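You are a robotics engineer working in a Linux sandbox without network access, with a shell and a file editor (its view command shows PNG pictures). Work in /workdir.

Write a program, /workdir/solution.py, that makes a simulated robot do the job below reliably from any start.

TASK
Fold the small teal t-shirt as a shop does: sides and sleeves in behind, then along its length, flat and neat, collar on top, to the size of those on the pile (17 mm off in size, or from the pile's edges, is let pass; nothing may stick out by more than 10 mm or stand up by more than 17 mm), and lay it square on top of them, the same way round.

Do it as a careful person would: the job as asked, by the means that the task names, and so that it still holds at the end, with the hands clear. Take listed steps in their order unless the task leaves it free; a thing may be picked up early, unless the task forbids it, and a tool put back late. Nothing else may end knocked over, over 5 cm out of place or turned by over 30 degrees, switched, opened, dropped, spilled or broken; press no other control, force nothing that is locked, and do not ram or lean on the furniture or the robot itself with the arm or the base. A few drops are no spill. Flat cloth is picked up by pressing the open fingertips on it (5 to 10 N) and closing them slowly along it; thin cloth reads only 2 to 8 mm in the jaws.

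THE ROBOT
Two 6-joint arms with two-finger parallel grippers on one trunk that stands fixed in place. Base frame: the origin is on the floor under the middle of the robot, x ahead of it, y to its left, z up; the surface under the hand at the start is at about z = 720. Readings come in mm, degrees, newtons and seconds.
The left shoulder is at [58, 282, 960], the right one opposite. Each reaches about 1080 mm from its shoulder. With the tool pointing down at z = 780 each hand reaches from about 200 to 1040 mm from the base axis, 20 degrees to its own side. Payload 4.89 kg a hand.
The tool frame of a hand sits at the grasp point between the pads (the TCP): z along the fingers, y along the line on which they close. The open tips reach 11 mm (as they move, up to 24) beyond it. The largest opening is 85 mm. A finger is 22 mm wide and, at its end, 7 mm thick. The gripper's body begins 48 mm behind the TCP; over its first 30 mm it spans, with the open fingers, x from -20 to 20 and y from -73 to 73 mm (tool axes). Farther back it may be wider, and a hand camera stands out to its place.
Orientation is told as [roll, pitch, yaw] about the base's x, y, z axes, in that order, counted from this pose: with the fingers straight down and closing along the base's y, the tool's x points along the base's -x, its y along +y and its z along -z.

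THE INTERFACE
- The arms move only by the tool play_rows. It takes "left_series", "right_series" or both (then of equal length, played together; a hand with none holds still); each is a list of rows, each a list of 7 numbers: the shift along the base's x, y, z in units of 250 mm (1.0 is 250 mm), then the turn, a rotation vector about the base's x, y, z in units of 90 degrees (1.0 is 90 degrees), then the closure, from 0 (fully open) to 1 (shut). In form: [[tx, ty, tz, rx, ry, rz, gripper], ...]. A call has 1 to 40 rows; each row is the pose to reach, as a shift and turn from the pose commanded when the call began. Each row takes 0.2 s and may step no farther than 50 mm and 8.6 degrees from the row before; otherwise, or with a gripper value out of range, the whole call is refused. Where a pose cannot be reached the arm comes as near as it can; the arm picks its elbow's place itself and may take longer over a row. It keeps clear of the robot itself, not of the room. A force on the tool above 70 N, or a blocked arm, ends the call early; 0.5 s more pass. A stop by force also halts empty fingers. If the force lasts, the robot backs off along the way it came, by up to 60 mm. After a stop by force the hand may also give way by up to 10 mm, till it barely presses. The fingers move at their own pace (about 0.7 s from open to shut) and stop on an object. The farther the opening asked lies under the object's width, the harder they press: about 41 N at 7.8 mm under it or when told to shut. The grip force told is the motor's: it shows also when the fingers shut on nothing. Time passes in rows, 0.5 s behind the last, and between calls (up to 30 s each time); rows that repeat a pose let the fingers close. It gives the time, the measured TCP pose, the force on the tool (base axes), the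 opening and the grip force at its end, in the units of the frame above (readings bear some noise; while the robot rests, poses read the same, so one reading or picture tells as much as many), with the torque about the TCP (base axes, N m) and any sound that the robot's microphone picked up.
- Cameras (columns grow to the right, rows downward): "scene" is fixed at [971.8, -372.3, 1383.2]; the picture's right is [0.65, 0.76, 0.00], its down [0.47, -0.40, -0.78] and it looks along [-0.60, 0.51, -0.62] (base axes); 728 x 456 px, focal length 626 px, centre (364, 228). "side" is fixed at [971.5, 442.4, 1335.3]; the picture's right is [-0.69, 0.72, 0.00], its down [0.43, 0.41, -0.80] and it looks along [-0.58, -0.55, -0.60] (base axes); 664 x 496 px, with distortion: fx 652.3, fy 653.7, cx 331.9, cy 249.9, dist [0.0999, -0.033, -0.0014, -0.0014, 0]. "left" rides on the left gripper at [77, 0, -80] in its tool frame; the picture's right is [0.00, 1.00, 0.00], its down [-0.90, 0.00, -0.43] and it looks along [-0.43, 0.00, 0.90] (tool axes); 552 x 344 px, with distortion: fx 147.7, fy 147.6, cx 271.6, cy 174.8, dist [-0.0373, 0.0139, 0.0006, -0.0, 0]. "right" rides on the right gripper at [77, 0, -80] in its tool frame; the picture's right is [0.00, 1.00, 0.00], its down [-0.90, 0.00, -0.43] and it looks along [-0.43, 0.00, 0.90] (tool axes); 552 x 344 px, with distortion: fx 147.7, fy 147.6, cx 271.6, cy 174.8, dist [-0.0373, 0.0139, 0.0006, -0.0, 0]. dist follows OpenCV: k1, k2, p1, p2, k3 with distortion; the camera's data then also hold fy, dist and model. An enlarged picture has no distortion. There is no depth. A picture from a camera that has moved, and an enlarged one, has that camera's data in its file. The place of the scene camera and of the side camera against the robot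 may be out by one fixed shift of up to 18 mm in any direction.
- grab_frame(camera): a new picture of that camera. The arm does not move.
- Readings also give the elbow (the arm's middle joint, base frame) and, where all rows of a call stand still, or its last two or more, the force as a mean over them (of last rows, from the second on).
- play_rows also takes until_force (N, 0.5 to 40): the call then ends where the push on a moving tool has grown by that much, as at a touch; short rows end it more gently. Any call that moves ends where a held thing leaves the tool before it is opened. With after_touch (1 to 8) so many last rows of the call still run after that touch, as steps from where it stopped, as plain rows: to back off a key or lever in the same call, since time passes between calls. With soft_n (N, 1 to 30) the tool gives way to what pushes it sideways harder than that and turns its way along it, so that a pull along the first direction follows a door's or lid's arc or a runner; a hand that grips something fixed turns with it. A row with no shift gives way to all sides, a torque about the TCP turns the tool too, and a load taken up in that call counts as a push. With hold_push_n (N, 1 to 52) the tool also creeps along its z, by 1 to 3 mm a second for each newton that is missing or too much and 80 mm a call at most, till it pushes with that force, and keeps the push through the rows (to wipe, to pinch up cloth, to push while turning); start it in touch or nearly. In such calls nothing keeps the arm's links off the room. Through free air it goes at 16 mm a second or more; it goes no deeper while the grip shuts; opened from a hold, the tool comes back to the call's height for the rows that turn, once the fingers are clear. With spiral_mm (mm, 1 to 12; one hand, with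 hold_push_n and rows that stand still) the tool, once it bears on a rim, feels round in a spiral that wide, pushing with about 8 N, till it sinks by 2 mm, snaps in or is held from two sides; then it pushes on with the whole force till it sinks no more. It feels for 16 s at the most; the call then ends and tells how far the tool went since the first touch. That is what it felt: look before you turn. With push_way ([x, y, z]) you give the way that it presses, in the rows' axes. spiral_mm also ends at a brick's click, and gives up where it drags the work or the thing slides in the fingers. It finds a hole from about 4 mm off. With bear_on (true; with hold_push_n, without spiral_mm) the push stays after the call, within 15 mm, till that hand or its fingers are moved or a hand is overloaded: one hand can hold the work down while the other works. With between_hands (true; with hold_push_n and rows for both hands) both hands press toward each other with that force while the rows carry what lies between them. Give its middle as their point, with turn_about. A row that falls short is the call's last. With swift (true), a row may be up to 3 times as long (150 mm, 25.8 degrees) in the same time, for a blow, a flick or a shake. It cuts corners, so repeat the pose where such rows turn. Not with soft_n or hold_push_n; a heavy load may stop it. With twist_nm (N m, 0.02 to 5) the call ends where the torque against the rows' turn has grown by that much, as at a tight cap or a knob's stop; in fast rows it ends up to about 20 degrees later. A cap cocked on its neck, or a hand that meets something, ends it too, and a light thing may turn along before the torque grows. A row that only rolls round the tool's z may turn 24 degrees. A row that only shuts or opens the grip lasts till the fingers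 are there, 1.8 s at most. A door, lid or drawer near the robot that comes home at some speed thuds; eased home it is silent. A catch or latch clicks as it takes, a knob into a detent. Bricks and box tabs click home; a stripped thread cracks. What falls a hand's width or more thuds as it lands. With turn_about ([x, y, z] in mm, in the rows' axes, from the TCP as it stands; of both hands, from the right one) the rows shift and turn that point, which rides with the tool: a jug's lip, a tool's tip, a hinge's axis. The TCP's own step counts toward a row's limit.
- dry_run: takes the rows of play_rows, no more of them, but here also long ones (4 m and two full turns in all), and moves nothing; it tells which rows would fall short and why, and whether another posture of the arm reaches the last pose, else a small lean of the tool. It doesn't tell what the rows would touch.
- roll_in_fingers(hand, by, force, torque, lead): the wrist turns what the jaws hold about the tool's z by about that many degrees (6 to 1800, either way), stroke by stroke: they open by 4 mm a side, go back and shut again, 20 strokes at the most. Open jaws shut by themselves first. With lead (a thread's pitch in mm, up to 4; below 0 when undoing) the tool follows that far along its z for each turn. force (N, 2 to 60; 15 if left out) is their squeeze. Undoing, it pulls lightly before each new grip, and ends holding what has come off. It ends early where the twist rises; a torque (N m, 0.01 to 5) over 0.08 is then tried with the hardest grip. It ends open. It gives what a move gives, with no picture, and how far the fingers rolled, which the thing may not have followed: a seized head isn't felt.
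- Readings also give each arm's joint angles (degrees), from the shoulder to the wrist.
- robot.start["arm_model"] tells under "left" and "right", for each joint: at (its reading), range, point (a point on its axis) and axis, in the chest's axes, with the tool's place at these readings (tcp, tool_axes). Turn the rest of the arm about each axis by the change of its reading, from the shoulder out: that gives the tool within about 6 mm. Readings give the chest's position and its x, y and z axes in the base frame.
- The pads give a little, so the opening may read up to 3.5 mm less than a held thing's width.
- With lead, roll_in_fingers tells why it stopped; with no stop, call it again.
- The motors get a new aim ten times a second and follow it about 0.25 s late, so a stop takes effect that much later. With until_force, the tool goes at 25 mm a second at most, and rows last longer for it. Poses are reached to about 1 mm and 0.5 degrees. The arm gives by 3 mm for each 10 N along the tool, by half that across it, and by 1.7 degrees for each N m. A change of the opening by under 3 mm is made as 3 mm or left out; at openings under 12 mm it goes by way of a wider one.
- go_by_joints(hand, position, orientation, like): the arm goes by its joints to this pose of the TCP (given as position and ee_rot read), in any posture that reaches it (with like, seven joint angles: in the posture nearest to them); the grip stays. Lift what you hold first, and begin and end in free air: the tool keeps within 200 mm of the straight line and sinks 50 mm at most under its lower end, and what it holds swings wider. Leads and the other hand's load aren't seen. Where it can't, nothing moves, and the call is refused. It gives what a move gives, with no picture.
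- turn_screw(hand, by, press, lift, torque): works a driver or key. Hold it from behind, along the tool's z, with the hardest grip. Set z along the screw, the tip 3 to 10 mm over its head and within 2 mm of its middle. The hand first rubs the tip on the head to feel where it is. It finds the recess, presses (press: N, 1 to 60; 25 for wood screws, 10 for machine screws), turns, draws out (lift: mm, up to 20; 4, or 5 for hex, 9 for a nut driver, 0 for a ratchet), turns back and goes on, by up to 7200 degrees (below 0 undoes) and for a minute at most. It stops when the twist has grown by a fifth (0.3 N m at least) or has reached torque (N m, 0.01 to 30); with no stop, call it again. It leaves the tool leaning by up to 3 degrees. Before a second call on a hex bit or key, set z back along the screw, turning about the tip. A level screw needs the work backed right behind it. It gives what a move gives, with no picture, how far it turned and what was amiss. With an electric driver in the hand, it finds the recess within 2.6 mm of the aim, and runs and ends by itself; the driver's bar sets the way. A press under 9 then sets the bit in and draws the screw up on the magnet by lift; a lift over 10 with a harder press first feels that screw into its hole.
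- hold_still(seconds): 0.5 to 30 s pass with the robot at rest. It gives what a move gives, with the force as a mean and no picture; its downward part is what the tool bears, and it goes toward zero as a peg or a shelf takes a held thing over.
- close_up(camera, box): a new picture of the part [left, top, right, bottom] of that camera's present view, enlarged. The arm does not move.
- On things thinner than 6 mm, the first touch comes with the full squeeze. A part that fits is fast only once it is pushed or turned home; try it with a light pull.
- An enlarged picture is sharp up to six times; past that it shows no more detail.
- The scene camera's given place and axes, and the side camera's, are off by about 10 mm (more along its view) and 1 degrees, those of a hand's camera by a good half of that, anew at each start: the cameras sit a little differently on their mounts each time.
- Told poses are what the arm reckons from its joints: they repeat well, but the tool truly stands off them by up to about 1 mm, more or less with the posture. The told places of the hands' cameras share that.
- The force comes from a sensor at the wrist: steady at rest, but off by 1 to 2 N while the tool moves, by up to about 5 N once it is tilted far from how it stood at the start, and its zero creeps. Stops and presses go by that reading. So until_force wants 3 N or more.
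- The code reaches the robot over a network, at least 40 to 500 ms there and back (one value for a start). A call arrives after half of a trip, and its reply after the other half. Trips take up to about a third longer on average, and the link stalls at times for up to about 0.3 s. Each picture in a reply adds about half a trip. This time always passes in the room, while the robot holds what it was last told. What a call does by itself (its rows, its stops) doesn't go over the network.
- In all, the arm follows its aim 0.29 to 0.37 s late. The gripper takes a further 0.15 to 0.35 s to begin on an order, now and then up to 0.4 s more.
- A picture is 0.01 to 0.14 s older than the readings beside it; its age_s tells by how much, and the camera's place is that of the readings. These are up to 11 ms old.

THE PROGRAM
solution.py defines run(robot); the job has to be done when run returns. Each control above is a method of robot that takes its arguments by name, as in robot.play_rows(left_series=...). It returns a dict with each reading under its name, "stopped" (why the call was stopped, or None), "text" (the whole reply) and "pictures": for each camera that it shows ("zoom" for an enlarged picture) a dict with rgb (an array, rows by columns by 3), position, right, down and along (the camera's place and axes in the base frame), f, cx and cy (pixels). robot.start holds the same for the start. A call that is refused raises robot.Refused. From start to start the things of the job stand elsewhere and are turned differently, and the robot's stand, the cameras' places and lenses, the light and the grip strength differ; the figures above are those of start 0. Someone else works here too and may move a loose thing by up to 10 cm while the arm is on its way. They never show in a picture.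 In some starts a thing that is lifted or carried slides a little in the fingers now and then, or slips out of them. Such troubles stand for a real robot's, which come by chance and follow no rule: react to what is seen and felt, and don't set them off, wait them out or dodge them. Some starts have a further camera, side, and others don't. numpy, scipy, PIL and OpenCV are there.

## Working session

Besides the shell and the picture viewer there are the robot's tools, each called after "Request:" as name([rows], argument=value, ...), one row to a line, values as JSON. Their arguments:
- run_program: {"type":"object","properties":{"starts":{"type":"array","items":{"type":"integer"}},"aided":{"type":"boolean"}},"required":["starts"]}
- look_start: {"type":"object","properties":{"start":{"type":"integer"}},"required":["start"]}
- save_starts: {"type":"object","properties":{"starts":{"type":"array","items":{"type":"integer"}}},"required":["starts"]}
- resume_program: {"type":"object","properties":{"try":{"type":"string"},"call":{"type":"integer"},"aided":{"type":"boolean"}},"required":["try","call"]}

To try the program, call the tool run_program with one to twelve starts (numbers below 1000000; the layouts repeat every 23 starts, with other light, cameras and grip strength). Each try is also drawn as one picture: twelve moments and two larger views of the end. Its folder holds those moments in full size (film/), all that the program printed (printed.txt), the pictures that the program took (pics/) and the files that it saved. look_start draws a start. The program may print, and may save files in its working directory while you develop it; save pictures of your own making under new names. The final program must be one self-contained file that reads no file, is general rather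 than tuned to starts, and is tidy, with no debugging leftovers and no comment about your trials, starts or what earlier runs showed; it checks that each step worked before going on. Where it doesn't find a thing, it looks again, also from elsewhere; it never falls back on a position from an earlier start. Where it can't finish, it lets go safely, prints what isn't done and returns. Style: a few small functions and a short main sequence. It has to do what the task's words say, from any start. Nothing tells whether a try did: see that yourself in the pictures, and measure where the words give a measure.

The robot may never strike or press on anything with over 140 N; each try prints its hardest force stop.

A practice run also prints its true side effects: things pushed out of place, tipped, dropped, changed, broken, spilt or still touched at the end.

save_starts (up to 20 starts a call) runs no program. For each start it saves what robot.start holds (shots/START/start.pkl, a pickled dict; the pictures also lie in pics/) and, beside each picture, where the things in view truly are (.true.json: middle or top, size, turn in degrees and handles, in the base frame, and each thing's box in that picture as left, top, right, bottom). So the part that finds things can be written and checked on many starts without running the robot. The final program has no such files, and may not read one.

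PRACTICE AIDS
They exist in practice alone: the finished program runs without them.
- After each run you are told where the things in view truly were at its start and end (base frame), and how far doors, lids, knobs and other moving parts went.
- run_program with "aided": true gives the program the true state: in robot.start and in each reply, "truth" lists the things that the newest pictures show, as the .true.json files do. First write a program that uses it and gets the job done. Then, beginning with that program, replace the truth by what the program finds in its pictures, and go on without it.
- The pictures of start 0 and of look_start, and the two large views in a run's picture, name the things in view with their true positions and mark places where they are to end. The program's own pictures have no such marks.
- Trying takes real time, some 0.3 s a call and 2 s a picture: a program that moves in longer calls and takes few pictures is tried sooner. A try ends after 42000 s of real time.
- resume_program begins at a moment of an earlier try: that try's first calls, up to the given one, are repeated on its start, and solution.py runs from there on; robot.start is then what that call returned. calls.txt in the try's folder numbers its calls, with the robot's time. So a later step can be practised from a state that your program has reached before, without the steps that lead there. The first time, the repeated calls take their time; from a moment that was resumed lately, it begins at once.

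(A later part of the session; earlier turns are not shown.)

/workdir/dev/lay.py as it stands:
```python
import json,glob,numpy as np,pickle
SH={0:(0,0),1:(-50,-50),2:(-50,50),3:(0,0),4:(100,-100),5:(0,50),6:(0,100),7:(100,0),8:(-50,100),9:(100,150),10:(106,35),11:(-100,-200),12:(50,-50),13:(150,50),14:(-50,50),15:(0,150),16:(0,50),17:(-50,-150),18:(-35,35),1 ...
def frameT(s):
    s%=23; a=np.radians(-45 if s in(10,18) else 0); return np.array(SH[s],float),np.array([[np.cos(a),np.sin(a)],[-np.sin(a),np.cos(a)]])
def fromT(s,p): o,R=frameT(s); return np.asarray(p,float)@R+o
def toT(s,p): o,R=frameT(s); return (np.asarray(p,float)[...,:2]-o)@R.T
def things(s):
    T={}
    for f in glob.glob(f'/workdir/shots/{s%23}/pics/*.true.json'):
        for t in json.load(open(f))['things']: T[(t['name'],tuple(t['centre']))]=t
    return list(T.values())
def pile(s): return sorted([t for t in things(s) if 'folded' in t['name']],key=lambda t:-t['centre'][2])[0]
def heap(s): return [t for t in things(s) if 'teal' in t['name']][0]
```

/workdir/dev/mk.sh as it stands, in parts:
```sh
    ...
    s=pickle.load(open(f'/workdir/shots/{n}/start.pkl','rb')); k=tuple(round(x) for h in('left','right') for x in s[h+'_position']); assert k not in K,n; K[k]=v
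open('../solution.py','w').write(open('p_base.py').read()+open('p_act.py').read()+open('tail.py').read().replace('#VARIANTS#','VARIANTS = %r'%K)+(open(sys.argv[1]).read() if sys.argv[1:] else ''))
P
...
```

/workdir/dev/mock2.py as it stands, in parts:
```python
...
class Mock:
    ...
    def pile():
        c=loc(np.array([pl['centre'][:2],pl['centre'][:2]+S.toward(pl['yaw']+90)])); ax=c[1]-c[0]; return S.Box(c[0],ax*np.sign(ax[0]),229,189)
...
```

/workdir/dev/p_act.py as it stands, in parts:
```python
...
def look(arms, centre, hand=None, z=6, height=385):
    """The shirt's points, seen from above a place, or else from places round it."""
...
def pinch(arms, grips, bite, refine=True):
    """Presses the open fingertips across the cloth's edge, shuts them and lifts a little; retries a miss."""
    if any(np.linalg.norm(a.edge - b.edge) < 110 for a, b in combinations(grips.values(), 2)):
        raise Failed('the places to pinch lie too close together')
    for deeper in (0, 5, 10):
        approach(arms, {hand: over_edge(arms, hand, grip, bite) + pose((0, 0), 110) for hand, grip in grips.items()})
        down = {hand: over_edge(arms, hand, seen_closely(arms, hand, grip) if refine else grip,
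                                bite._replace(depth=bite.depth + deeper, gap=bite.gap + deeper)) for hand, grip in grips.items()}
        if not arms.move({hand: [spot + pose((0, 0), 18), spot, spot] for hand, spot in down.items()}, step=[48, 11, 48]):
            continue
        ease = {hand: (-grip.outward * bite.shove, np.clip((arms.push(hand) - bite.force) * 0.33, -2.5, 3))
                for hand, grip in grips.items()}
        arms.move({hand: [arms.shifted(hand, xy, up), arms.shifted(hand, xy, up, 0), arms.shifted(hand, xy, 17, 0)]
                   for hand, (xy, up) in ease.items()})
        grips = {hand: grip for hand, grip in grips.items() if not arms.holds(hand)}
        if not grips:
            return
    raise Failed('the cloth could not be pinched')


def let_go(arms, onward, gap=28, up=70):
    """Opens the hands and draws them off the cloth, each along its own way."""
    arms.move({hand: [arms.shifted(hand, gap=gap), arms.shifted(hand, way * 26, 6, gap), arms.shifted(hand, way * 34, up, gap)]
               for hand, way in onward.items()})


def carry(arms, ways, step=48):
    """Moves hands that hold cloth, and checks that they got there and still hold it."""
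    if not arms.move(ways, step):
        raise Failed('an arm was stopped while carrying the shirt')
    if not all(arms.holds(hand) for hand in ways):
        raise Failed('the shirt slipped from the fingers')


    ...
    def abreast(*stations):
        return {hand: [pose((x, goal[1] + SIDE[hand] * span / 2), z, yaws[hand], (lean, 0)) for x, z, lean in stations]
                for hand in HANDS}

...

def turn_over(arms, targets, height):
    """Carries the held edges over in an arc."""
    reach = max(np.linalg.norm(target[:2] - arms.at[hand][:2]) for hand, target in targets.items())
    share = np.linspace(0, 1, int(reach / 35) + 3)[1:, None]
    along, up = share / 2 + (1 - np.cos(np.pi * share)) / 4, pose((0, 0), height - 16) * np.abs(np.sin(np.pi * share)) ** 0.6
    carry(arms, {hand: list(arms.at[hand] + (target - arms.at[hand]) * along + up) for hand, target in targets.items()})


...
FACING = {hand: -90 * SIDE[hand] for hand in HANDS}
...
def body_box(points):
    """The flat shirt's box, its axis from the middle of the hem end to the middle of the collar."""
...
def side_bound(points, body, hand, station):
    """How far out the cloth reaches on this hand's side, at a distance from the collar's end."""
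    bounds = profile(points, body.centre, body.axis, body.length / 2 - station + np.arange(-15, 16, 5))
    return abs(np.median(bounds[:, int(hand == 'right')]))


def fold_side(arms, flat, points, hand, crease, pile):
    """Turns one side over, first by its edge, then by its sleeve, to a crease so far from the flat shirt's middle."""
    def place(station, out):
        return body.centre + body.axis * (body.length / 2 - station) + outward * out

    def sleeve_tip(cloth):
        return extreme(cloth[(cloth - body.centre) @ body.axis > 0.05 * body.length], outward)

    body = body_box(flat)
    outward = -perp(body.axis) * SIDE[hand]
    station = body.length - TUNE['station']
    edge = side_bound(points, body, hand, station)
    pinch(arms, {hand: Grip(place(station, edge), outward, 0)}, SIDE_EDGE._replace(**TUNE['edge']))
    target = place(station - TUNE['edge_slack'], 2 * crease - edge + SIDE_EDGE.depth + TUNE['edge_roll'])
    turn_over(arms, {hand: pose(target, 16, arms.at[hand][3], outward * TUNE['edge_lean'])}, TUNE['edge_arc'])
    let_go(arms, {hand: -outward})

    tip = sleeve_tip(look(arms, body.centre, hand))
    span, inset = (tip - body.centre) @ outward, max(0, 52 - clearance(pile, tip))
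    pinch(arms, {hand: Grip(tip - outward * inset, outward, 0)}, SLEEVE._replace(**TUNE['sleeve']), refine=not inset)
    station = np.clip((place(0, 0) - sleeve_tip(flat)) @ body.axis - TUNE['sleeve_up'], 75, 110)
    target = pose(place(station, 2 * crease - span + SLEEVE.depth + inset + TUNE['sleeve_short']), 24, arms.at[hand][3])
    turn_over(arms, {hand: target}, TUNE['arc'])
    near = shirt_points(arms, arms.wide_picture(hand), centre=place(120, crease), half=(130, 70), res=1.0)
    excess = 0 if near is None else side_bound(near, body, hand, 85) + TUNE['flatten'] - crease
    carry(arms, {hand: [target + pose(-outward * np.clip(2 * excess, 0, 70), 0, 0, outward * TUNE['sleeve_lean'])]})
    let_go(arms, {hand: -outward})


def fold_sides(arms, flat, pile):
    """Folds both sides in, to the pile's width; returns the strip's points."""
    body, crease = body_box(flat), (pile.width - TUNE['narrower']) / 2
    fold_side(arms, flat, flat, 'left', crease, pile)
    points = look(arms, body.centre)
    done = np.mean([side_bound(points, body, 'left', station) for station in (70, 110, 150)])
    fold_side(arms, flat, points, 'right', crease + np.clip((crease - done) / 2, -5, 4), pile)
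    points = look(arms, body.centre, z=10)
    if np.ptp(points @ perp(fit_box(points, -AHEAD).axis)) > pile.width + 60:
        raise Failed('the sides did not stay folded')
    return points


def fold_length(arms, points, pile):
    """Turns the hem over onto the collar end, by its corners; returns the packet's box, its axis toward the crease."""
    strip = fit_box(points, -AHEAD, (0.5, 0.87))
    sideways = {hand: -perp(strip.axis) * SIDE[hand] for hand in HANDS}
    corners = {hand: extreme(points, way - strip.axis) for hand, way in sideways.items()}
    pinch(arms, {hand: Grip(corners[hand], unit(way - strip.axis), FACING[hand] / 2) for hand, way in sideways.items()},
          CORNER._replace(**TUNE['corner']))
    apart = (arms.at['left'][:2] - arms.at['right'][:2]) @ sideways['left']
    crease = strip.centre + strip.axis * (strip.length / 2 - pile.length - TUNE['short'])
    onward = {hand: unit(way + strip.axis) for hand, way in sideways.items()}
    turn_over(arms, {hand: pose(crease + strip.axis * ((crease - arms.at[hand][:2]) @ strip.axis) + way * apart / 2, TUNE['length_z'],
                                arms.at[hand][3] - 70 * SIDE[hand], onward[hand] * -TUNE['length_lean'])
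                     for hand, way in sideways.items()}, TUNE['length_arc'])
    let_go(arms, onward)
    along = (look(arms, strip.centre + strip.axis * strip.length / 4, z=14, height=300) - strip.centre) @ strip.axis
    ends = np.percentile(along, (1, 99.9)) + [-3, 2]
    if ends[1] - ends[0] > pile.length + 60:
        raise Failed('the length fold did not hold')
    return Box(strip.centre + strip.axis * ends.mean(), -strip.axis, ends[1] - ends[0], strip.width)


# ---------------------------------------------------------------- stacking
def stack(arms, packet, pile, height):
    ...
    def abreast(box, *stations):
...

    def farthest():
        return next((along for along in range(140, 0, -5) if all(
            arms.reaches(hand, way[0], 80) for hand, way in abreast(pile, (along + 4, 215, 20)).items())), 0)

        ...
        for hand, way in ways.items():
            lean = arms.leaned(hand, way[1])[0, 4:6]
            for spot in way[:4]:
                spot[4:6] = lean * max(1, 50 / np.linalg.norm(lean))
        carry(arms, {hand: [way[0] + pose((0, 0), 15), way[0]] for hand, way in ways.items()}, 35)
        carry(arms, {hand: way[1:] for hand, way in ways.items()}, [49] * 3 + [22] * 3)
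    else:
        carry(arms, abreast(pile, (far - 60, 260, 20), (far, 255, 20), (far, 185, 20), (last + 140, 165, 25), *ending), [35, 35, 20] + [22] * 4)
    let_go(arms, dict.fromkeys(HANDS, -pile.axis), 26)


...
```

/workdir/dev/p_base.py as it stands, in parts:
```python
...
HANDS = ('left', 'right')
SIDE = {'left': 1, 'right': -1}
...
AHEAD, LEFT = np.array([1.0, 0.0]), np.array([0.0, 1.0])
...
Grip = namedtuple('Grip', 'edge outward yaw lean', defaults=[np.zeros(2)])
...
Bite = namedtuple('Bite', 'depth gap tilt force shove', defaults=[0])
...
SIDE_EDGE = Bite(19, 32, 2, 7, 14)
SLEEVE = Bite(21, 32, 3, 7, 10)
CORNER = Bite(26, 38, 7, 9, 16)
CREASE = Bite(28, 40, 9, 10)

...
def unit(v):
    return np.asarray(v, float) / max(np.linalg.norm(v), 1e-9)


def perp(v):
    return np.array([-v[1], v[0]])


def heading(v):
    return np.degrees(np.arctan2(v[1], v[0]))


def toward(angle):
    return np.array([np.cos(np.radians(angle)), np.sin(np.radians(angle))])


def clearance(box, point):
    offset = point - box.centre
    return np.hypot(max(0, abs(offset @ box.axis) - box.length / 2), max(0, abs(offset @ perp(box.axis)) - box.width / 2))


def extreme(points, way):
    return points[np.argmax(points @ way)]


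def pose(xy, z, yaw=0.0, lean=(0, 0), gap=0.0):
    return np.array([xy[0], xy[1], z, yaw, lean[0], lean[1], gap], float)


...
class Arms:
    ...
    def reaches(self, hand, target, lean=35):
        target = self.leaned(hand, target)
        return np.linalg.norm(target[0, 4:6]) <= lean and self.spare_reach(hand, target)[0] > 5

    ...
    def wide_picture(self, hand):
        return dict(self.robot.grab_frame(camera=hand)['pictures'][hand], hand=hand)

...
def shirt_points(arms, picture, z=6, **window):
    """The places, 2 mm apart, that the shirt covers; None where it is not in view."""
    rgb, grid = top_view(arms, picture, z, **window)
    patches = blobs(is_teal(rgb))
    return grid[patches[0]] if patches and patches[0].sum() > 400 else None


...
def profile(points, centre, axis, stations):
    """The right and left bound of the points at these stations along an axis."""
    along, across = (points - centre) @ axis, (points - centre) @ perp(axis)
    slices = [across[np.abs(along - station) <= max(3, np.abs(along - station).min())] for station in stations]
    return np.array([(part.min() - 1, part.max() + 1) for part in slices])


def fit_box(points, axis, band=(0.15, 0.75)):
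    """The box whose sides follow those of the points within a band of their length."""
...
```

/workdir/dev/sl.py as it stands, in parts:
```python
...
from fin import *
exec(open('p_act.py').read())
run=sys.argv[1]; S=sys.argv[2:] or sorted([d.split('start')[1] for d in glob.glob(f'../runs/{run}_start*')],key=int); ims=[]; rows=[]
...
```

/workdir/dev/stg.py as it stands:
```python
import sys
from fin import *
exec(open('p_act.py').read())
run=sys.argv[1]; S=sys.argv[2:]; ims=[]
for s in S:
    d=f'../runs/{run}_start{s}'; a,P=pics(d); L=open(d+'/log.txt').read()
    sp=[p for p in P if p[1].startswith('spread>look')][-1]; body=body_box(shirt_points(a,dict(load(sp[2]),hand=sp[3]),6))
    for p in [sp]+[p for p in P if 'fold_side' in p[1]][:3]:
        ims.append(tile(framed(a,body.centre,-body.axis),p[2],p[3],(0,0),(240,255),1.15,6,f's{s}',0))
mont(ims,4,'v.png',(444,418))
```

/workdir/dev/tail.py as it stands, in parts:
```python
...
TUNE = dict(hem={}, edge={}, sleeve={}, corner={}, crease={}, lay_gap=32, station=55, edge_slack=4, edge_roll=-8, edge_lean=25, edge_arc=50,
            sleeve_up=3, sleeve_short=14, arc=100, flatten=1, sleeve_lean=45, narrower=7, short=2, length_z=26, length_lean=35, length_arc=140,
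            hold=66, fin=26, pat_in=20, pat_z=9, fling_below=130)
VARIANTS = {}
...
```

View /workdir/dev/v2.png

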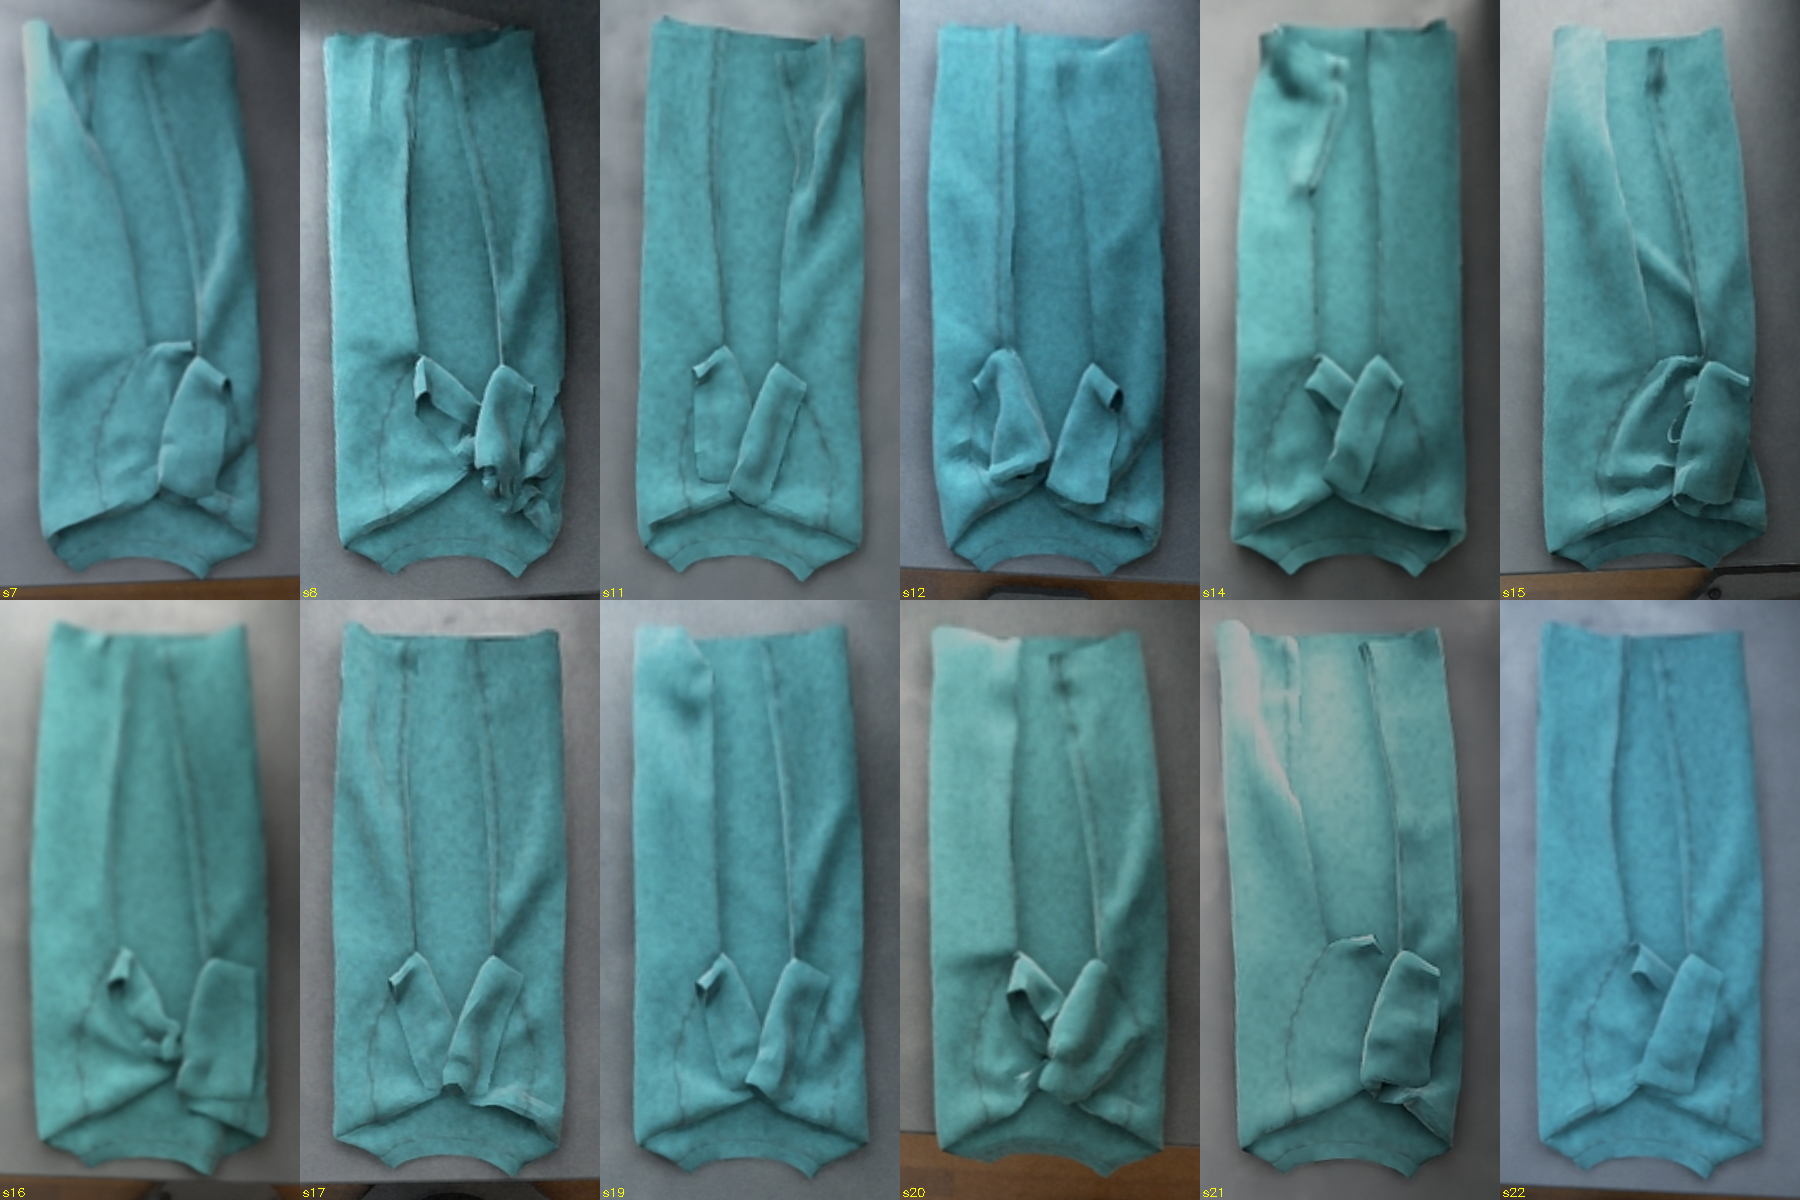

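```bash
cd /workdir/dev; python3 stg.py 018 7 21 22
```

```text
(no output)
```

View /workdir/dev/v.png

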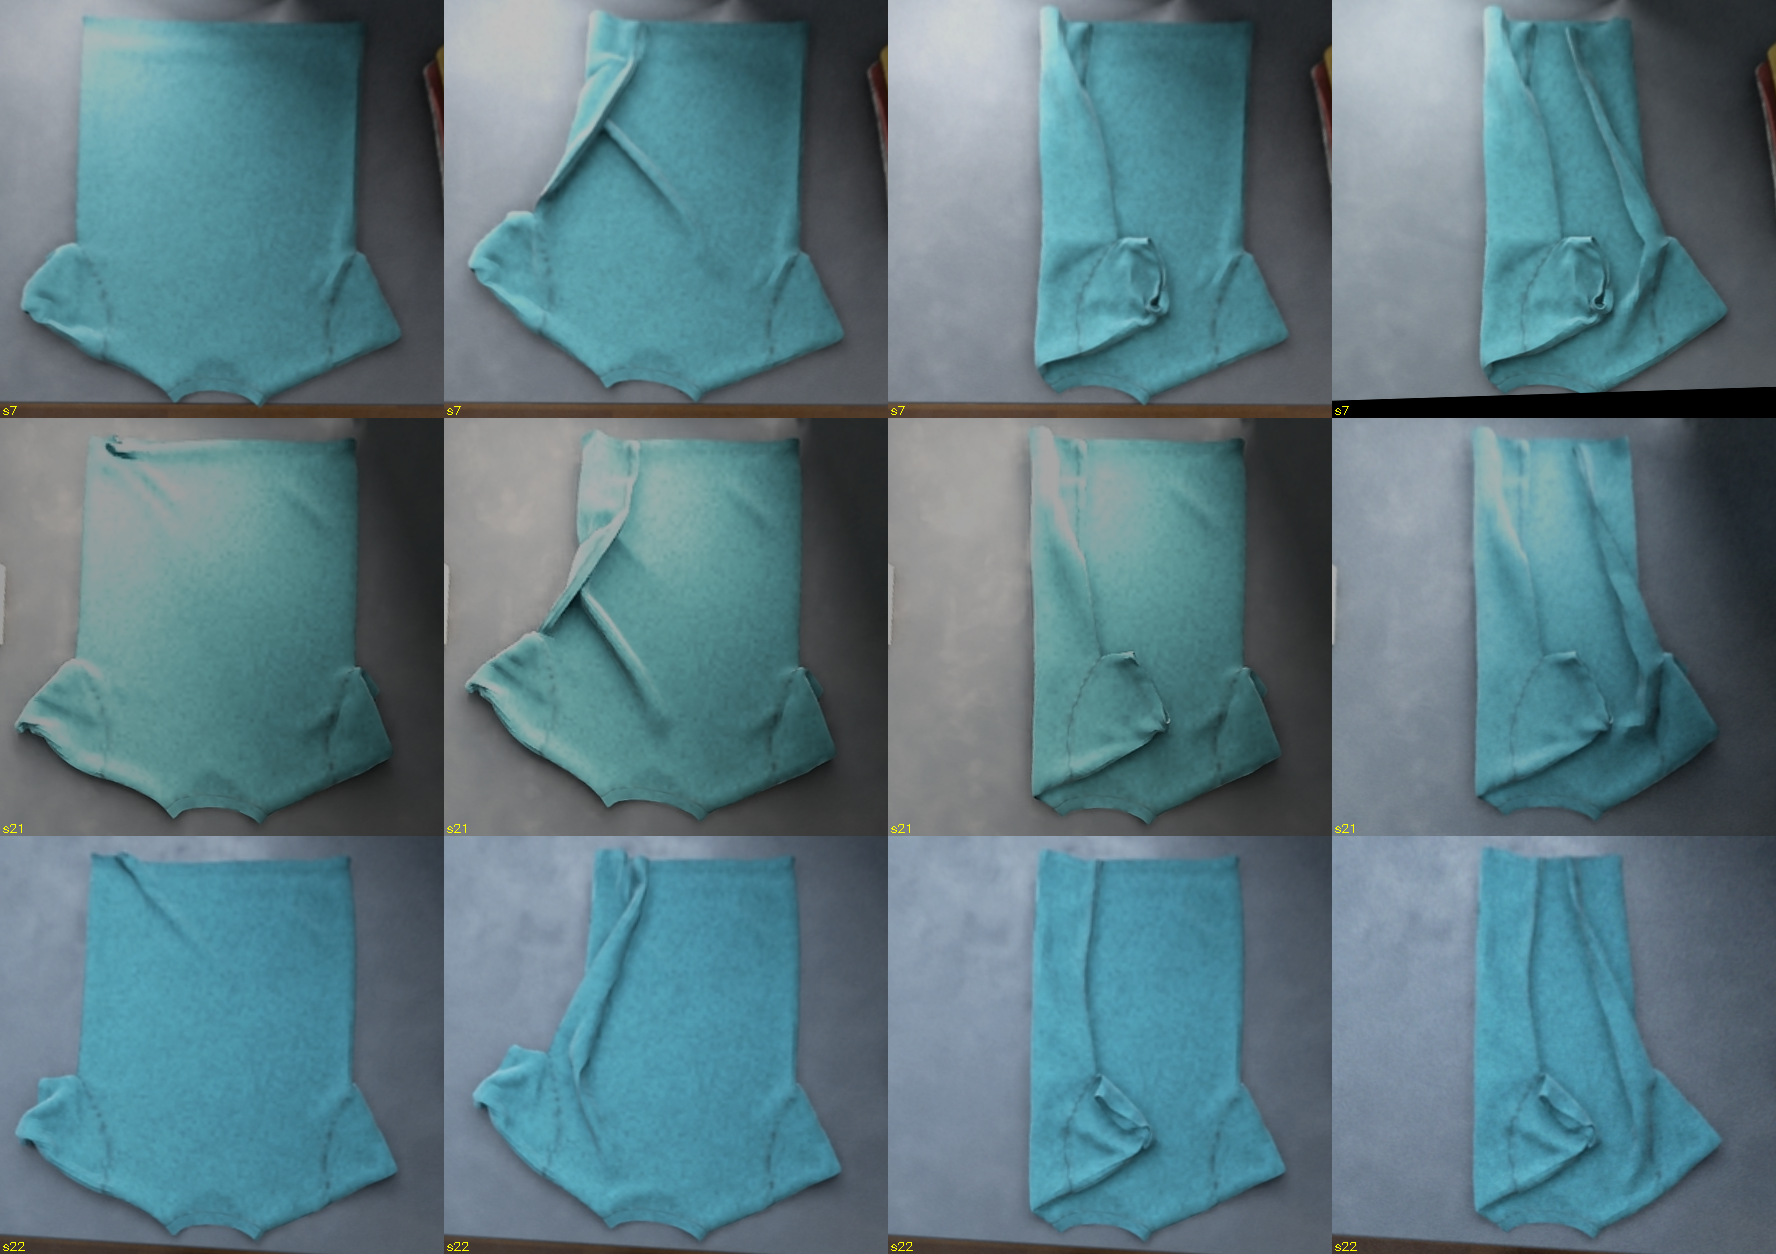

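```bash
cd /workdir/dev; cp p_act.py p_act_018.py; cp p_base.py p_base_018.py; cp tail.py tail_018.py
python3 - <<'P'
s=open('p_act.py').read()
def rep(a,b):
    global s
    assert s.count(a)==1,(s.count(a),a)
    s=s.replace(a,b)
rep("a.edge - b.edge) < 110","a.edge - b.edge) < 90")
rep('''def turn_over(arms, targets, height):
    """Carries the held edges over in an arc."""''','''def turn_over(arms, targets, height, bow=(0, 0)):
    """Carries the held edges over in an arc, which may bow aside."""''')
rep("pose((0, 0), height - 16) * np.abs","pose(bow, height - 16) * np.abs")
i=s.index("def fold_side(");j=s.index("def fold_sides(")
s=s[:i]+'''def fold_side(arms, flat, points, hand, crease, pile):
    """Turns one side over, first by its edge, then by its sleeve, to a crease so far from the flat shirt's middle."""
    def place(station, out):
        return body.centre + body.axis * (body.length / 2 - station) + outward * out

    def station_of(cloth):
        return (place(0, 0) - cloth) @ body.axis

    def sleeve_tip(cloth, beyond=0):
        return extreme(cloth[(station_of(cloth) > beyond) & (station_of(cloth) < 200)], outward)

    body = body_box(flat)
    outward = -perp(body.axis) * SIDE[hand]
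    station = body.length - TUNE['station']
    edge = side_bound(points, body, hand, station)
    pinch(arms, {hand: Grip(place(station, edge), outward, 0)}, SIDE_EDGE._replace(**TUNE['edge']))
    target = place(station - TUNE['edge_slack'], 2 * crease - edge + SIDE_EDGE.depth + TUNE['edge_roll'])
    turn_over(arms, {hand: pose(target, 16, arms.at[hand][3], outward * TUNE['edge_lean'])}, TUNE['edge_arc'])
    let_go(arms, {hand: -outward})

    points = look(arms, body.centre, hand)
    dragged = np.clip(station_of(sleeve_tip(points)) - station_of(sleeve_tip(flat)), 15, 50)
    tip = sleeve_tip(points, TUNE['sleeve_at'] + dragged)
    span, inset = (tip - body.centre) @ outward, max(0, 52 - clearance(pile, tip))
    pinch(arms, {hand: Grip(tip - outward * inset, outward, 0)}, SLEEVE._replace(**TUNE['sleeve']), refine=not inset)
    station = min(station_of(tip) - dragged + np.interp(span, [205, 228], [-3, 4]), 112)
    target = pose(place(station, 2 * crease - span + SLEEVE.depth + inset + TUNE['sleeve_short']), 24, arms.at[hand][3])
    turn_over(arms, {hand: target}, TUNE['arc'], -body.axis * dragged * TUNE['bow'])
    for gain, lean in [(1.5, 0), (2.2, TUNE['sleeve_lean'])]:
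        near = shirt_points(arms, arms.wide_picture(hand), centre=place(120, crease), half=(130, 70), res=1.0)
        excess = 0 if near is None else side_bound(near, body, hand, 85) + TUNE['flatten'] - crease
        target = target + pose(-outward * np.clip(gain * excess, 0, 40), 0, 0, outward * lean)
        carry(arms, {hand: [target]})
    let_go(arms, {hand: -outward})


'''+s[j:]
i=s.index("def fold_length(");j=s.index("    along = (look(arms, strip.centre")
s=s[:i]+'''def fold_length(arms, points, pile):
    """Turns the hem over onto the collar end; returns the packet's box, its axis toward the crease."""
    strip = fit_box(points, -AHEAD, (0.5, 0.87))
    sideways = {hand: -perp(strip.axis) * SIDE[hand] for hand in HANDS}
    crease = strip.centre + strip.axis * (strip.length / 2 - pile.length - TUNE['short'])
    if TUNE['straight']:
        middle = strip.centre + perp(strip.axis) * profile(points, strip.centre, strip.axis, [25 - strip.length / 2]).mean()
        pinch(arms, {hand: Grip(extreme(points[np.abs((points - middle) @ way - TUNE['straight']) < 5], -strip.axis),
                                -strip.axis, FACING[hand], way * -9) for hand, way in sideways.items()}, STRIP._replace(**TUNE['corner']))
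        onward, twist, splay = dict.fromkeys(HANDS, strip.axis), 0, 9
    else:
        corners = {hand: extreme(points, way - strip.axis) for hand, way in sideways.items()}
        pinch(arms, {hand: Grip(corners[hand], unit(way - strip.axis), FACING[hand] / 2) for hand, way in sideways.items()},
              CORNER._replace(**TUNE['corner']))
        onward, twist, splay = {hand: unit(way + strip.axis) for hand, way in sideways.items()}, 70, 0
    apart = (arms.at['left'][:2] - arms.at['right'][:2]) @ sideways['left']
    turn_over(arms, {hand: pose(crease + strip.axis * ((crease - arms.at[hand][:2]) @ strip.axis) + way * apart / 2, TUNE['length_z'],
                                arms.at[hand][3] - twist * SIDE[hand], onward[hand] * -TUNE['length_lean'] - way * splay)
                     for hand, way in sideways.items()}, TUNE['length_arc'])
    let_go(arms, onward)
'''+s[j:]
i=s.index("    def farthest():");j=s.index("    let_go(arms, dict.fromkeys(HANDS, -pile.axis), 26)")
s=s[:i]+'''    def beyond(turn):
        return pile._replace(centre=pile.centre + pile.axis * 140 + perp(pile.axis) * 0.8 * turn, axis=toward(heading(pile.axis) + turn))

    holds = {hand: (0, TUNE['hold'] * SIDE[hand]) for hand in HANDS}
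    pinch(arms, {hand: Grip(way[0][:2], packet.axis, way[0][3], way[0][4:6])
                 for hand, way in abreast(packet, (packet.length / 2, 0, 0)).items()}, CREASE._replace(**TUNE['crease']))
    middle = np.mean([arms.at[hand][:2] for hand in HANDS], 0)
    holds = {hand: ((arms.at[hand][:2] - middle) @ packet.axis, (arms.at[hand][:2] - packet.centre) @ perp(packet.axis))
             for hand in HANDS}
    carry(arms, abreast(packet, (80, 70, 0), (30, 190, 0), (30, 260, 0)), 35)
    for turn in range(36):
        hang = abreast(beyond(turn), (-60, 260, 20), (0, 255, 20), (0, 185, 20))
        if all(arms.reaches(hand, spot, 80) for hand, way in hang.items() for spot in way):
            break
    last = TUNE['fin'] - packet.length / 2
    lay = abreast(pile, (last + 140, 165, 25), (last + 75, 90, 35), (last + 28, 26, 45), (last, 20, 45))
    carry(arms, {hand: hang[hand] + lay[hand] for hand in HANDS}, [35, 35, 20] + [22] * 4)
'''+s[j:]
open('p_act.py','w').write(s)
s=open('p_base.py').read()
rep("CREASE = Bite","STRIP = Bite(28, 40, 7, 9, 16)\nCREASE = Bite")
open('p_base.py','w').write(s)
s=open('tail.py').read()
rep("sleeve_up=3, sleeve_short=14, arc=100, flatten=1, sleeve_lean=45, narrower=7,","sleeve_at=100, sleeve_short=14, arc=80, bow=0.4, flatten=1, sleeve_lean=45, narrower=15, straight=52,")
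rep(", fling_below=130","")
open('tail.py','w').write(s)
P
cat mock2.py; cat r5.py
```

```text
import sys,os,pickle,numpy as np,cv2,importlib.util
from scipy.spatial.transform import Rotation as Rot
import lay
os.chdir('/tmp')
class Refused(Exception): pass
SD={'left':1,'right':-1}
def links(hand,tcp,M):
    back=M[:,2]; s=SD[hand]; base=np.array([60,420*s,960.]); wrist=tcp+242*back; d=wrist-base
    a=np.arctan2(d[1],d[0])+s*np.arcsin(min(1,134/np.hypot(d[0],d[1])))
    f=np.array([np.cos(a),np.sin(a),0]); across=np.array([-np.sin(a),np.cos(a),0]); link=np.cross(across,back); link/=np.linalg.norm(link)
    w2=wrist-100*link; w1=w2+s*127*across; u,v=(w1-base)@f,w1[2]-960; D=np.hypot(u,v)
    b=np.arctan2(v,u)+np.arccos(np.clip((425**2+D*D-392**2)/(2*425*D),-1,1)); el=base+425*(np.cos(b)*f+[0,0,np.sin(b)]); inn=-s*across
    j6=np.degrees(np.arctan2(-link@M[:,1],link@M[:,0]))
    return [(base+138*inn,el+138*inn),(el,el+160*inn),(el+7*inn,w1),(w1,w2+20*inn),(w2-20*link,wrist),(wrist+20*back,tcp+100*back),(tcp+100*back,tcp+20*back),(tcp+100*back,tcp+85*back-80*M[:,0])],817-D,j6,D
RAD=np.array([62,66,52,50,48,45,28,18])
def pts(L): t=np.linspace(0,1,10)[:,None]; return np.array([a+(b-a)*t for a,b in L])
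class Mock:
    Refused=Refused
    def __init__(s,n):
        s.n=n; s.start=pickle.load(open(f'/workdir/shots/{n%23}/start.pkl','rb')); s.t=0; s.k=0; s.warn=[]
        s.p={h:np.array(s.start[h+'_position'],float) for h in SD}; s.R={h:Rot.from_euler('xyz',s.start[h+'_ee_rot'],degrees=True) for h in SD}; s.g={h:0 for h in SD}
    def rep(s,text=''):
        r={'t':s.t,'stopped':None,'text':text,'pictures':{'zoom':{}}}
        for h in s.p: r.update({h+'_position':s.p[h].tolist(),h+'_ee_rot':s.R[h].as_euler('xyz',degrees=True).tolist(),h+'_force':[0,0,5],h+'_grip_width':round(max(3,85*(1-s.g[h])),1)})
        return r
    def go(s,S,dry,kw):
        p0=dict(s.p); R0=dict(s.R); p=dict(p0); R=dict(R0); n=len(next(iter(S.values()))); W={}
        assert n<=40 and all(len(v)==n for v in S.values())
        def w(k,v,i): W[k]=min(W.get(k,(1e9,)),(round(v),i))
        for i in range(n if 'until_force' not in kw else min(n,5 if len(S)==2 else 11)):
            for h,v in S.items():
                q=p0[h]+np.array(v[i][:3])*250; Q=Rot.from_rotvec(np.array(v[i][3:6])*np.pi/2)*R0[h]
                if np.linalg.norm(q-p[h])>50 or np.degrees((Q*R[h].inv()).magnitude())>8.6 or not 0<=v[i][6]<=1: w('REFUSED',0,i)
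                p[h],R[h]=q,Q
                if not dry: s.g[h]=v[i][6]
            L={h:links(h,p[h],R[h].as_matrix()) for h in SD}; P={h:pts(L[h][0]) for h in SD}
            for h in S:
                if L[h][1]<1: w('short '+h,L[h][1],i)
                if L[h][3]<125: w('short near '+h,L[h][3],i)
                if abs(L[h][2])>172: w('J6 '+h,-abs(L[h][2]),i)
                T=lay.toT(s.n,P[h]); c=np.where(T[...,0]>385-RAD[:,None],T[...,1]+560-RAD[:,None],1e3)
                if c.min()<20: w(f'wall {h} {c.min(1).argmin()}',c.min(),i)
                c=P[h][3:,:,0]-130-RAD[3:,None]+1e3*(np.abs(P[h][3:,:,1])>300)
                if c.min()<20: w('chest '+h,c.min(),i)
            D=np.linalg.norm(P['left'][:,None,:,None]-P['right'][None,:,None,:],axis=4).min((2,3))-RAD[:,None]-RAD[None]
            if D.min()<18: w('arms%d%d'%np.unravel_index(D.argmin(),D.shape),D.min(),i)
        if not dry:
            s.p,s.R=p,R; s.t+=n*.2+.5
            if W:
                import inspect
                s.warn.append((s.k,'>'.join(f.function for f in inspect.stack()[3:8][::-1] if f.function not in('move','carry','run','_run','g','call','<lambda>','carried','laid','turned')),W))
        return W
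    def play_rows(s,left_series=None,right_series=None,**kw):
        s.k+=1; s.go({h:v for h,v in(('left',left_series),('right',right_series)) if v},False,kw); return dict(s.rep(),stopped='force' if 'until_force' in kw else None)
    def dry_run(s,left_series=None,right_series=None):
        s.k+=1; W=s.go({h:v for h,v in(('left',left_series),('right',right_series)) if v},True,{})
        return s.rep('short' if any(k.startswith(('short','chest')) or k.startswith('arms') and v[0]<5 for k,v in W.items()) else '')
    def close_up(s,camera,box): s.k+=1; return s.rep()
    def grab_frame(s,camera): s.k+=1; return dict(s.rep(),pictures={camera:{}})
    def hold_still(s,seconds): s.k+=1; return s.rep()
OUT=np.array([(158,0),(158,250),(198,242),(243,325),(125,385),(50,425),(0,415)],float); OUT=np.vstack([OUT,(OUT*[-1,1])[::-1][1:]])
def fill(poly,res=2):
    lo=poly.min(0)-4; m=np.zeros(((np.ptp(poly,axis=0)+8)/res).astype(int)[::-1],np.uint8); cv2.fillPoly(m,[((poly-lo)/res).round().astype(np.int32)],1)
    return np.argwhere(m)[:,::-1]*res+lo
TPL=fill(OUT)
def setup(n):
    spec=importlib.util.spec_from_file_location('sol','/workdir/solution.py'); S=importlib.util.module_from_spec(spec); spec.loader.exec_module(S)
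    m=Mock(n); hp=lay.heap(n); pl=lay.pile(n); st={'pts':fill(np.array(hp['corners'])[:,:2]),'lays':0}
    A=lambda:S._ARMS[0]
    loc=lambda p:A().local(np.c_[p,np.zeros(len(p))])[:,:2]
    glo=lambda p:(A().turn.apply(np.c_[p,np.zeros(len(p))])+A().origin)[:,:2]
    def shirt_points(arms,picture,z=6,centre=(250,0),half=(480,640),res=2):
        p=loc(st['pts']); p=p[(np.abs(p-centre)<half).all(1)]; return p if len(p)>50 else None
    def find_edge(arms,pictures,heap):
        h=lay.toT(n,glo(heap[None])[0]); e=loc(np.array([lay.fromT(n,(430,h[1])),lay.fromT(n,(530,h[1]))])); return e[0],S.heading(e[1]-e[0])
    def pile():
        c=loc(np.array([pl['centre'][:2],pl['centre'][:2]+S.toward(pl['yaw']+90)])); ax=c[1]-c[0]; return S.Box(c[0],ax*np.sign(ax[0]),229,189)
    S.shirt_points=shirt_points; S.find_edge=find_edge; S.calibrate=lambda *a:None; S.pile_points=lambda *a:[pile().centre[None]]; S.pile_box=lambda *a:pile(); S.shows_print=lambda *a:False; S.lies_flat=lambda *a:True; S.check_result=lambda *a:None; S.hem_corners=lambda points,outward:{h:S.extreme(points,outward+S.LEFT*SD[h]*.8) for h in SD}
    S.pile_height=lambda *a:62
    S.table_end=lambda arms,*a:loc(np.array([lay.fromT(n,(600,-480))]))[0,1]
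    S.left_bound=lambda arms,*a:loc(np.array([lay.fromT(n,(600,404))]))[0,1]
    def wrap(name,f):
        g0=getattr(S,name); setattr(S,name,lambda *a,**k:f(g0,*a,**k))
    def laid(f,arms,*a,**k):
        r=f(arms,*a,**k); st['lays']+=1; st['lane']=a[1][1]; x=arms.at['left'][0]
        st['pts']=glo(np.c_[x+10-TPL[:,1]*1.035,TPL[:,0]+a[1][1]] if abs(arms.at['left'][3]-arms.at['right'][3])<90 else np.c_[x-390+TPL[:,1],TPL[:,0]]); return r
    wrap('hang_and_lay',laid)
    def dragged(f,arms,d): r=f(arms,d); st['pts']=glo(loc(st['pts'])+[d,0]); return r
    wrap('drag_on',dragged)
    def turned(f,arms,targets,*a,**k):
        h=list(targets)[0]; a0=np.mean([arms.at[h][:2] for h in targets],0); b=np.mean([t[:2] for t in targets.values()],0); r=f(arms,targets,*a,**k); p=loc(st['pts'])
        if len(targets)==1 and a0[0]>250: return r
        nrm=np.array([0,SD[h]]) if len(targets)==1 else np.array([1,0]); d=p@nrm-(93+SD[h]*st['lane'] if len(targets)==1 else (a0+b)[0]/2)
        st['pts']=glo(p-2*np.maximum(d,0)[:,None]*nrm); return r
    wrap('turn_over',turned)
    return S,m,st,loc
if __name__=='__main__':
    for n in map(int,sys.argv[1:]):
        if os.path.exists('log.txt'): os.remove('log.txt')
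        S,m,st,loc=setup(n); S.run(m); log=open('log.txt').read()
        print('==',n,'t %.0f calls %d'%(m.t,m.k),'origin',lay.toT(n,S._ARMS[0].origin).round(),'packet',np.ptp(loc(st['pts']),axis=0).round(),[l[5:] for l in log.split('\n') if 'hem_place' in l or 'PRINT' in l],log[log.index('Traceback'):][-250:].replace('\n',' ') if 'Traceback' in log else '')
        for w in m.warn: print('  ',*w)
import sys,numpy as np,lay
from mock2 import links,pts,RAD,SD
from p_base import *
from scipy.optimize import differential_evolution
def cfg(n,hand,along,across,z,lean,flip=0):
    pl=lay.pile(n); ax=toward(pl['yaw']+90); e=lay.fromT(n,(530,0))-lay.fromT(n,(430,0)); ax*=np.sign(ax@e[:2])
    p=pose(pl['centre'][:2]+ax*along+perp(ax)*across,720+z,heading(ax)-90*SD[hand]+180*flip,ax*lean[0]+perp(ax)*lean[1])
    tcp,turn=tool_pose(p[None]); return links(hand,tcp[0],turn.as_matrix()[0])
def score(n,along,z,x,hold=(75,-66),det=False):
    L={h:cfg(n,h,along,hold[i],z,x[2*i:2*i+2]) for i,h in enumerate(SD)}; P={h:pts(L[h][0]) for h in SD}
    D=np.linalg.norm(P['left'][:,None,:,None]-P['right'][None,:,None,:],axis=4).min((2,3))-RAD[:,None]-RAD[None]
    T=lay.toT(n,P['right']); wall=np.where(T[...,0]>385-RAD[:,None],T[...,1]+560-RAD[:,None],1e3).min()
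    c=[D.min(),L['left'][1]+10,L['right'][3]-150,wall]
    return (np.round(c),np.unravel_index(D.argmin(),D.shape)) if det else min(c)
for n in map(int,sys.argv[1:]):
    print('s',n,lay.pile(n)['centre'])
    for along,z,nom in [(140,280,20),(110,290,20),(80,290,20),(50,225,25),(-10,150,35),(-60,88,45),(-88,82,45),(-122,152,45)]:
        f=lambda x:-min(score(n,along,z,x),22)+0.002*((x[0]-nom)**2+x[1]**2+(x[2]-nom)**2+x[3]**2)+max(0,np.hypot(*x[:2])-np.interp(z-62,[0,200],[60,85]))*3
        r=differential_evolution(f,[(-30,80),(-85,30),(-30,70),(-45,45)],maxiter=25,popsize=8,seed=0,polish=False)
        print('  ',along,z,r.x.round(),*score(n,along,z,r.x,det=True))
```

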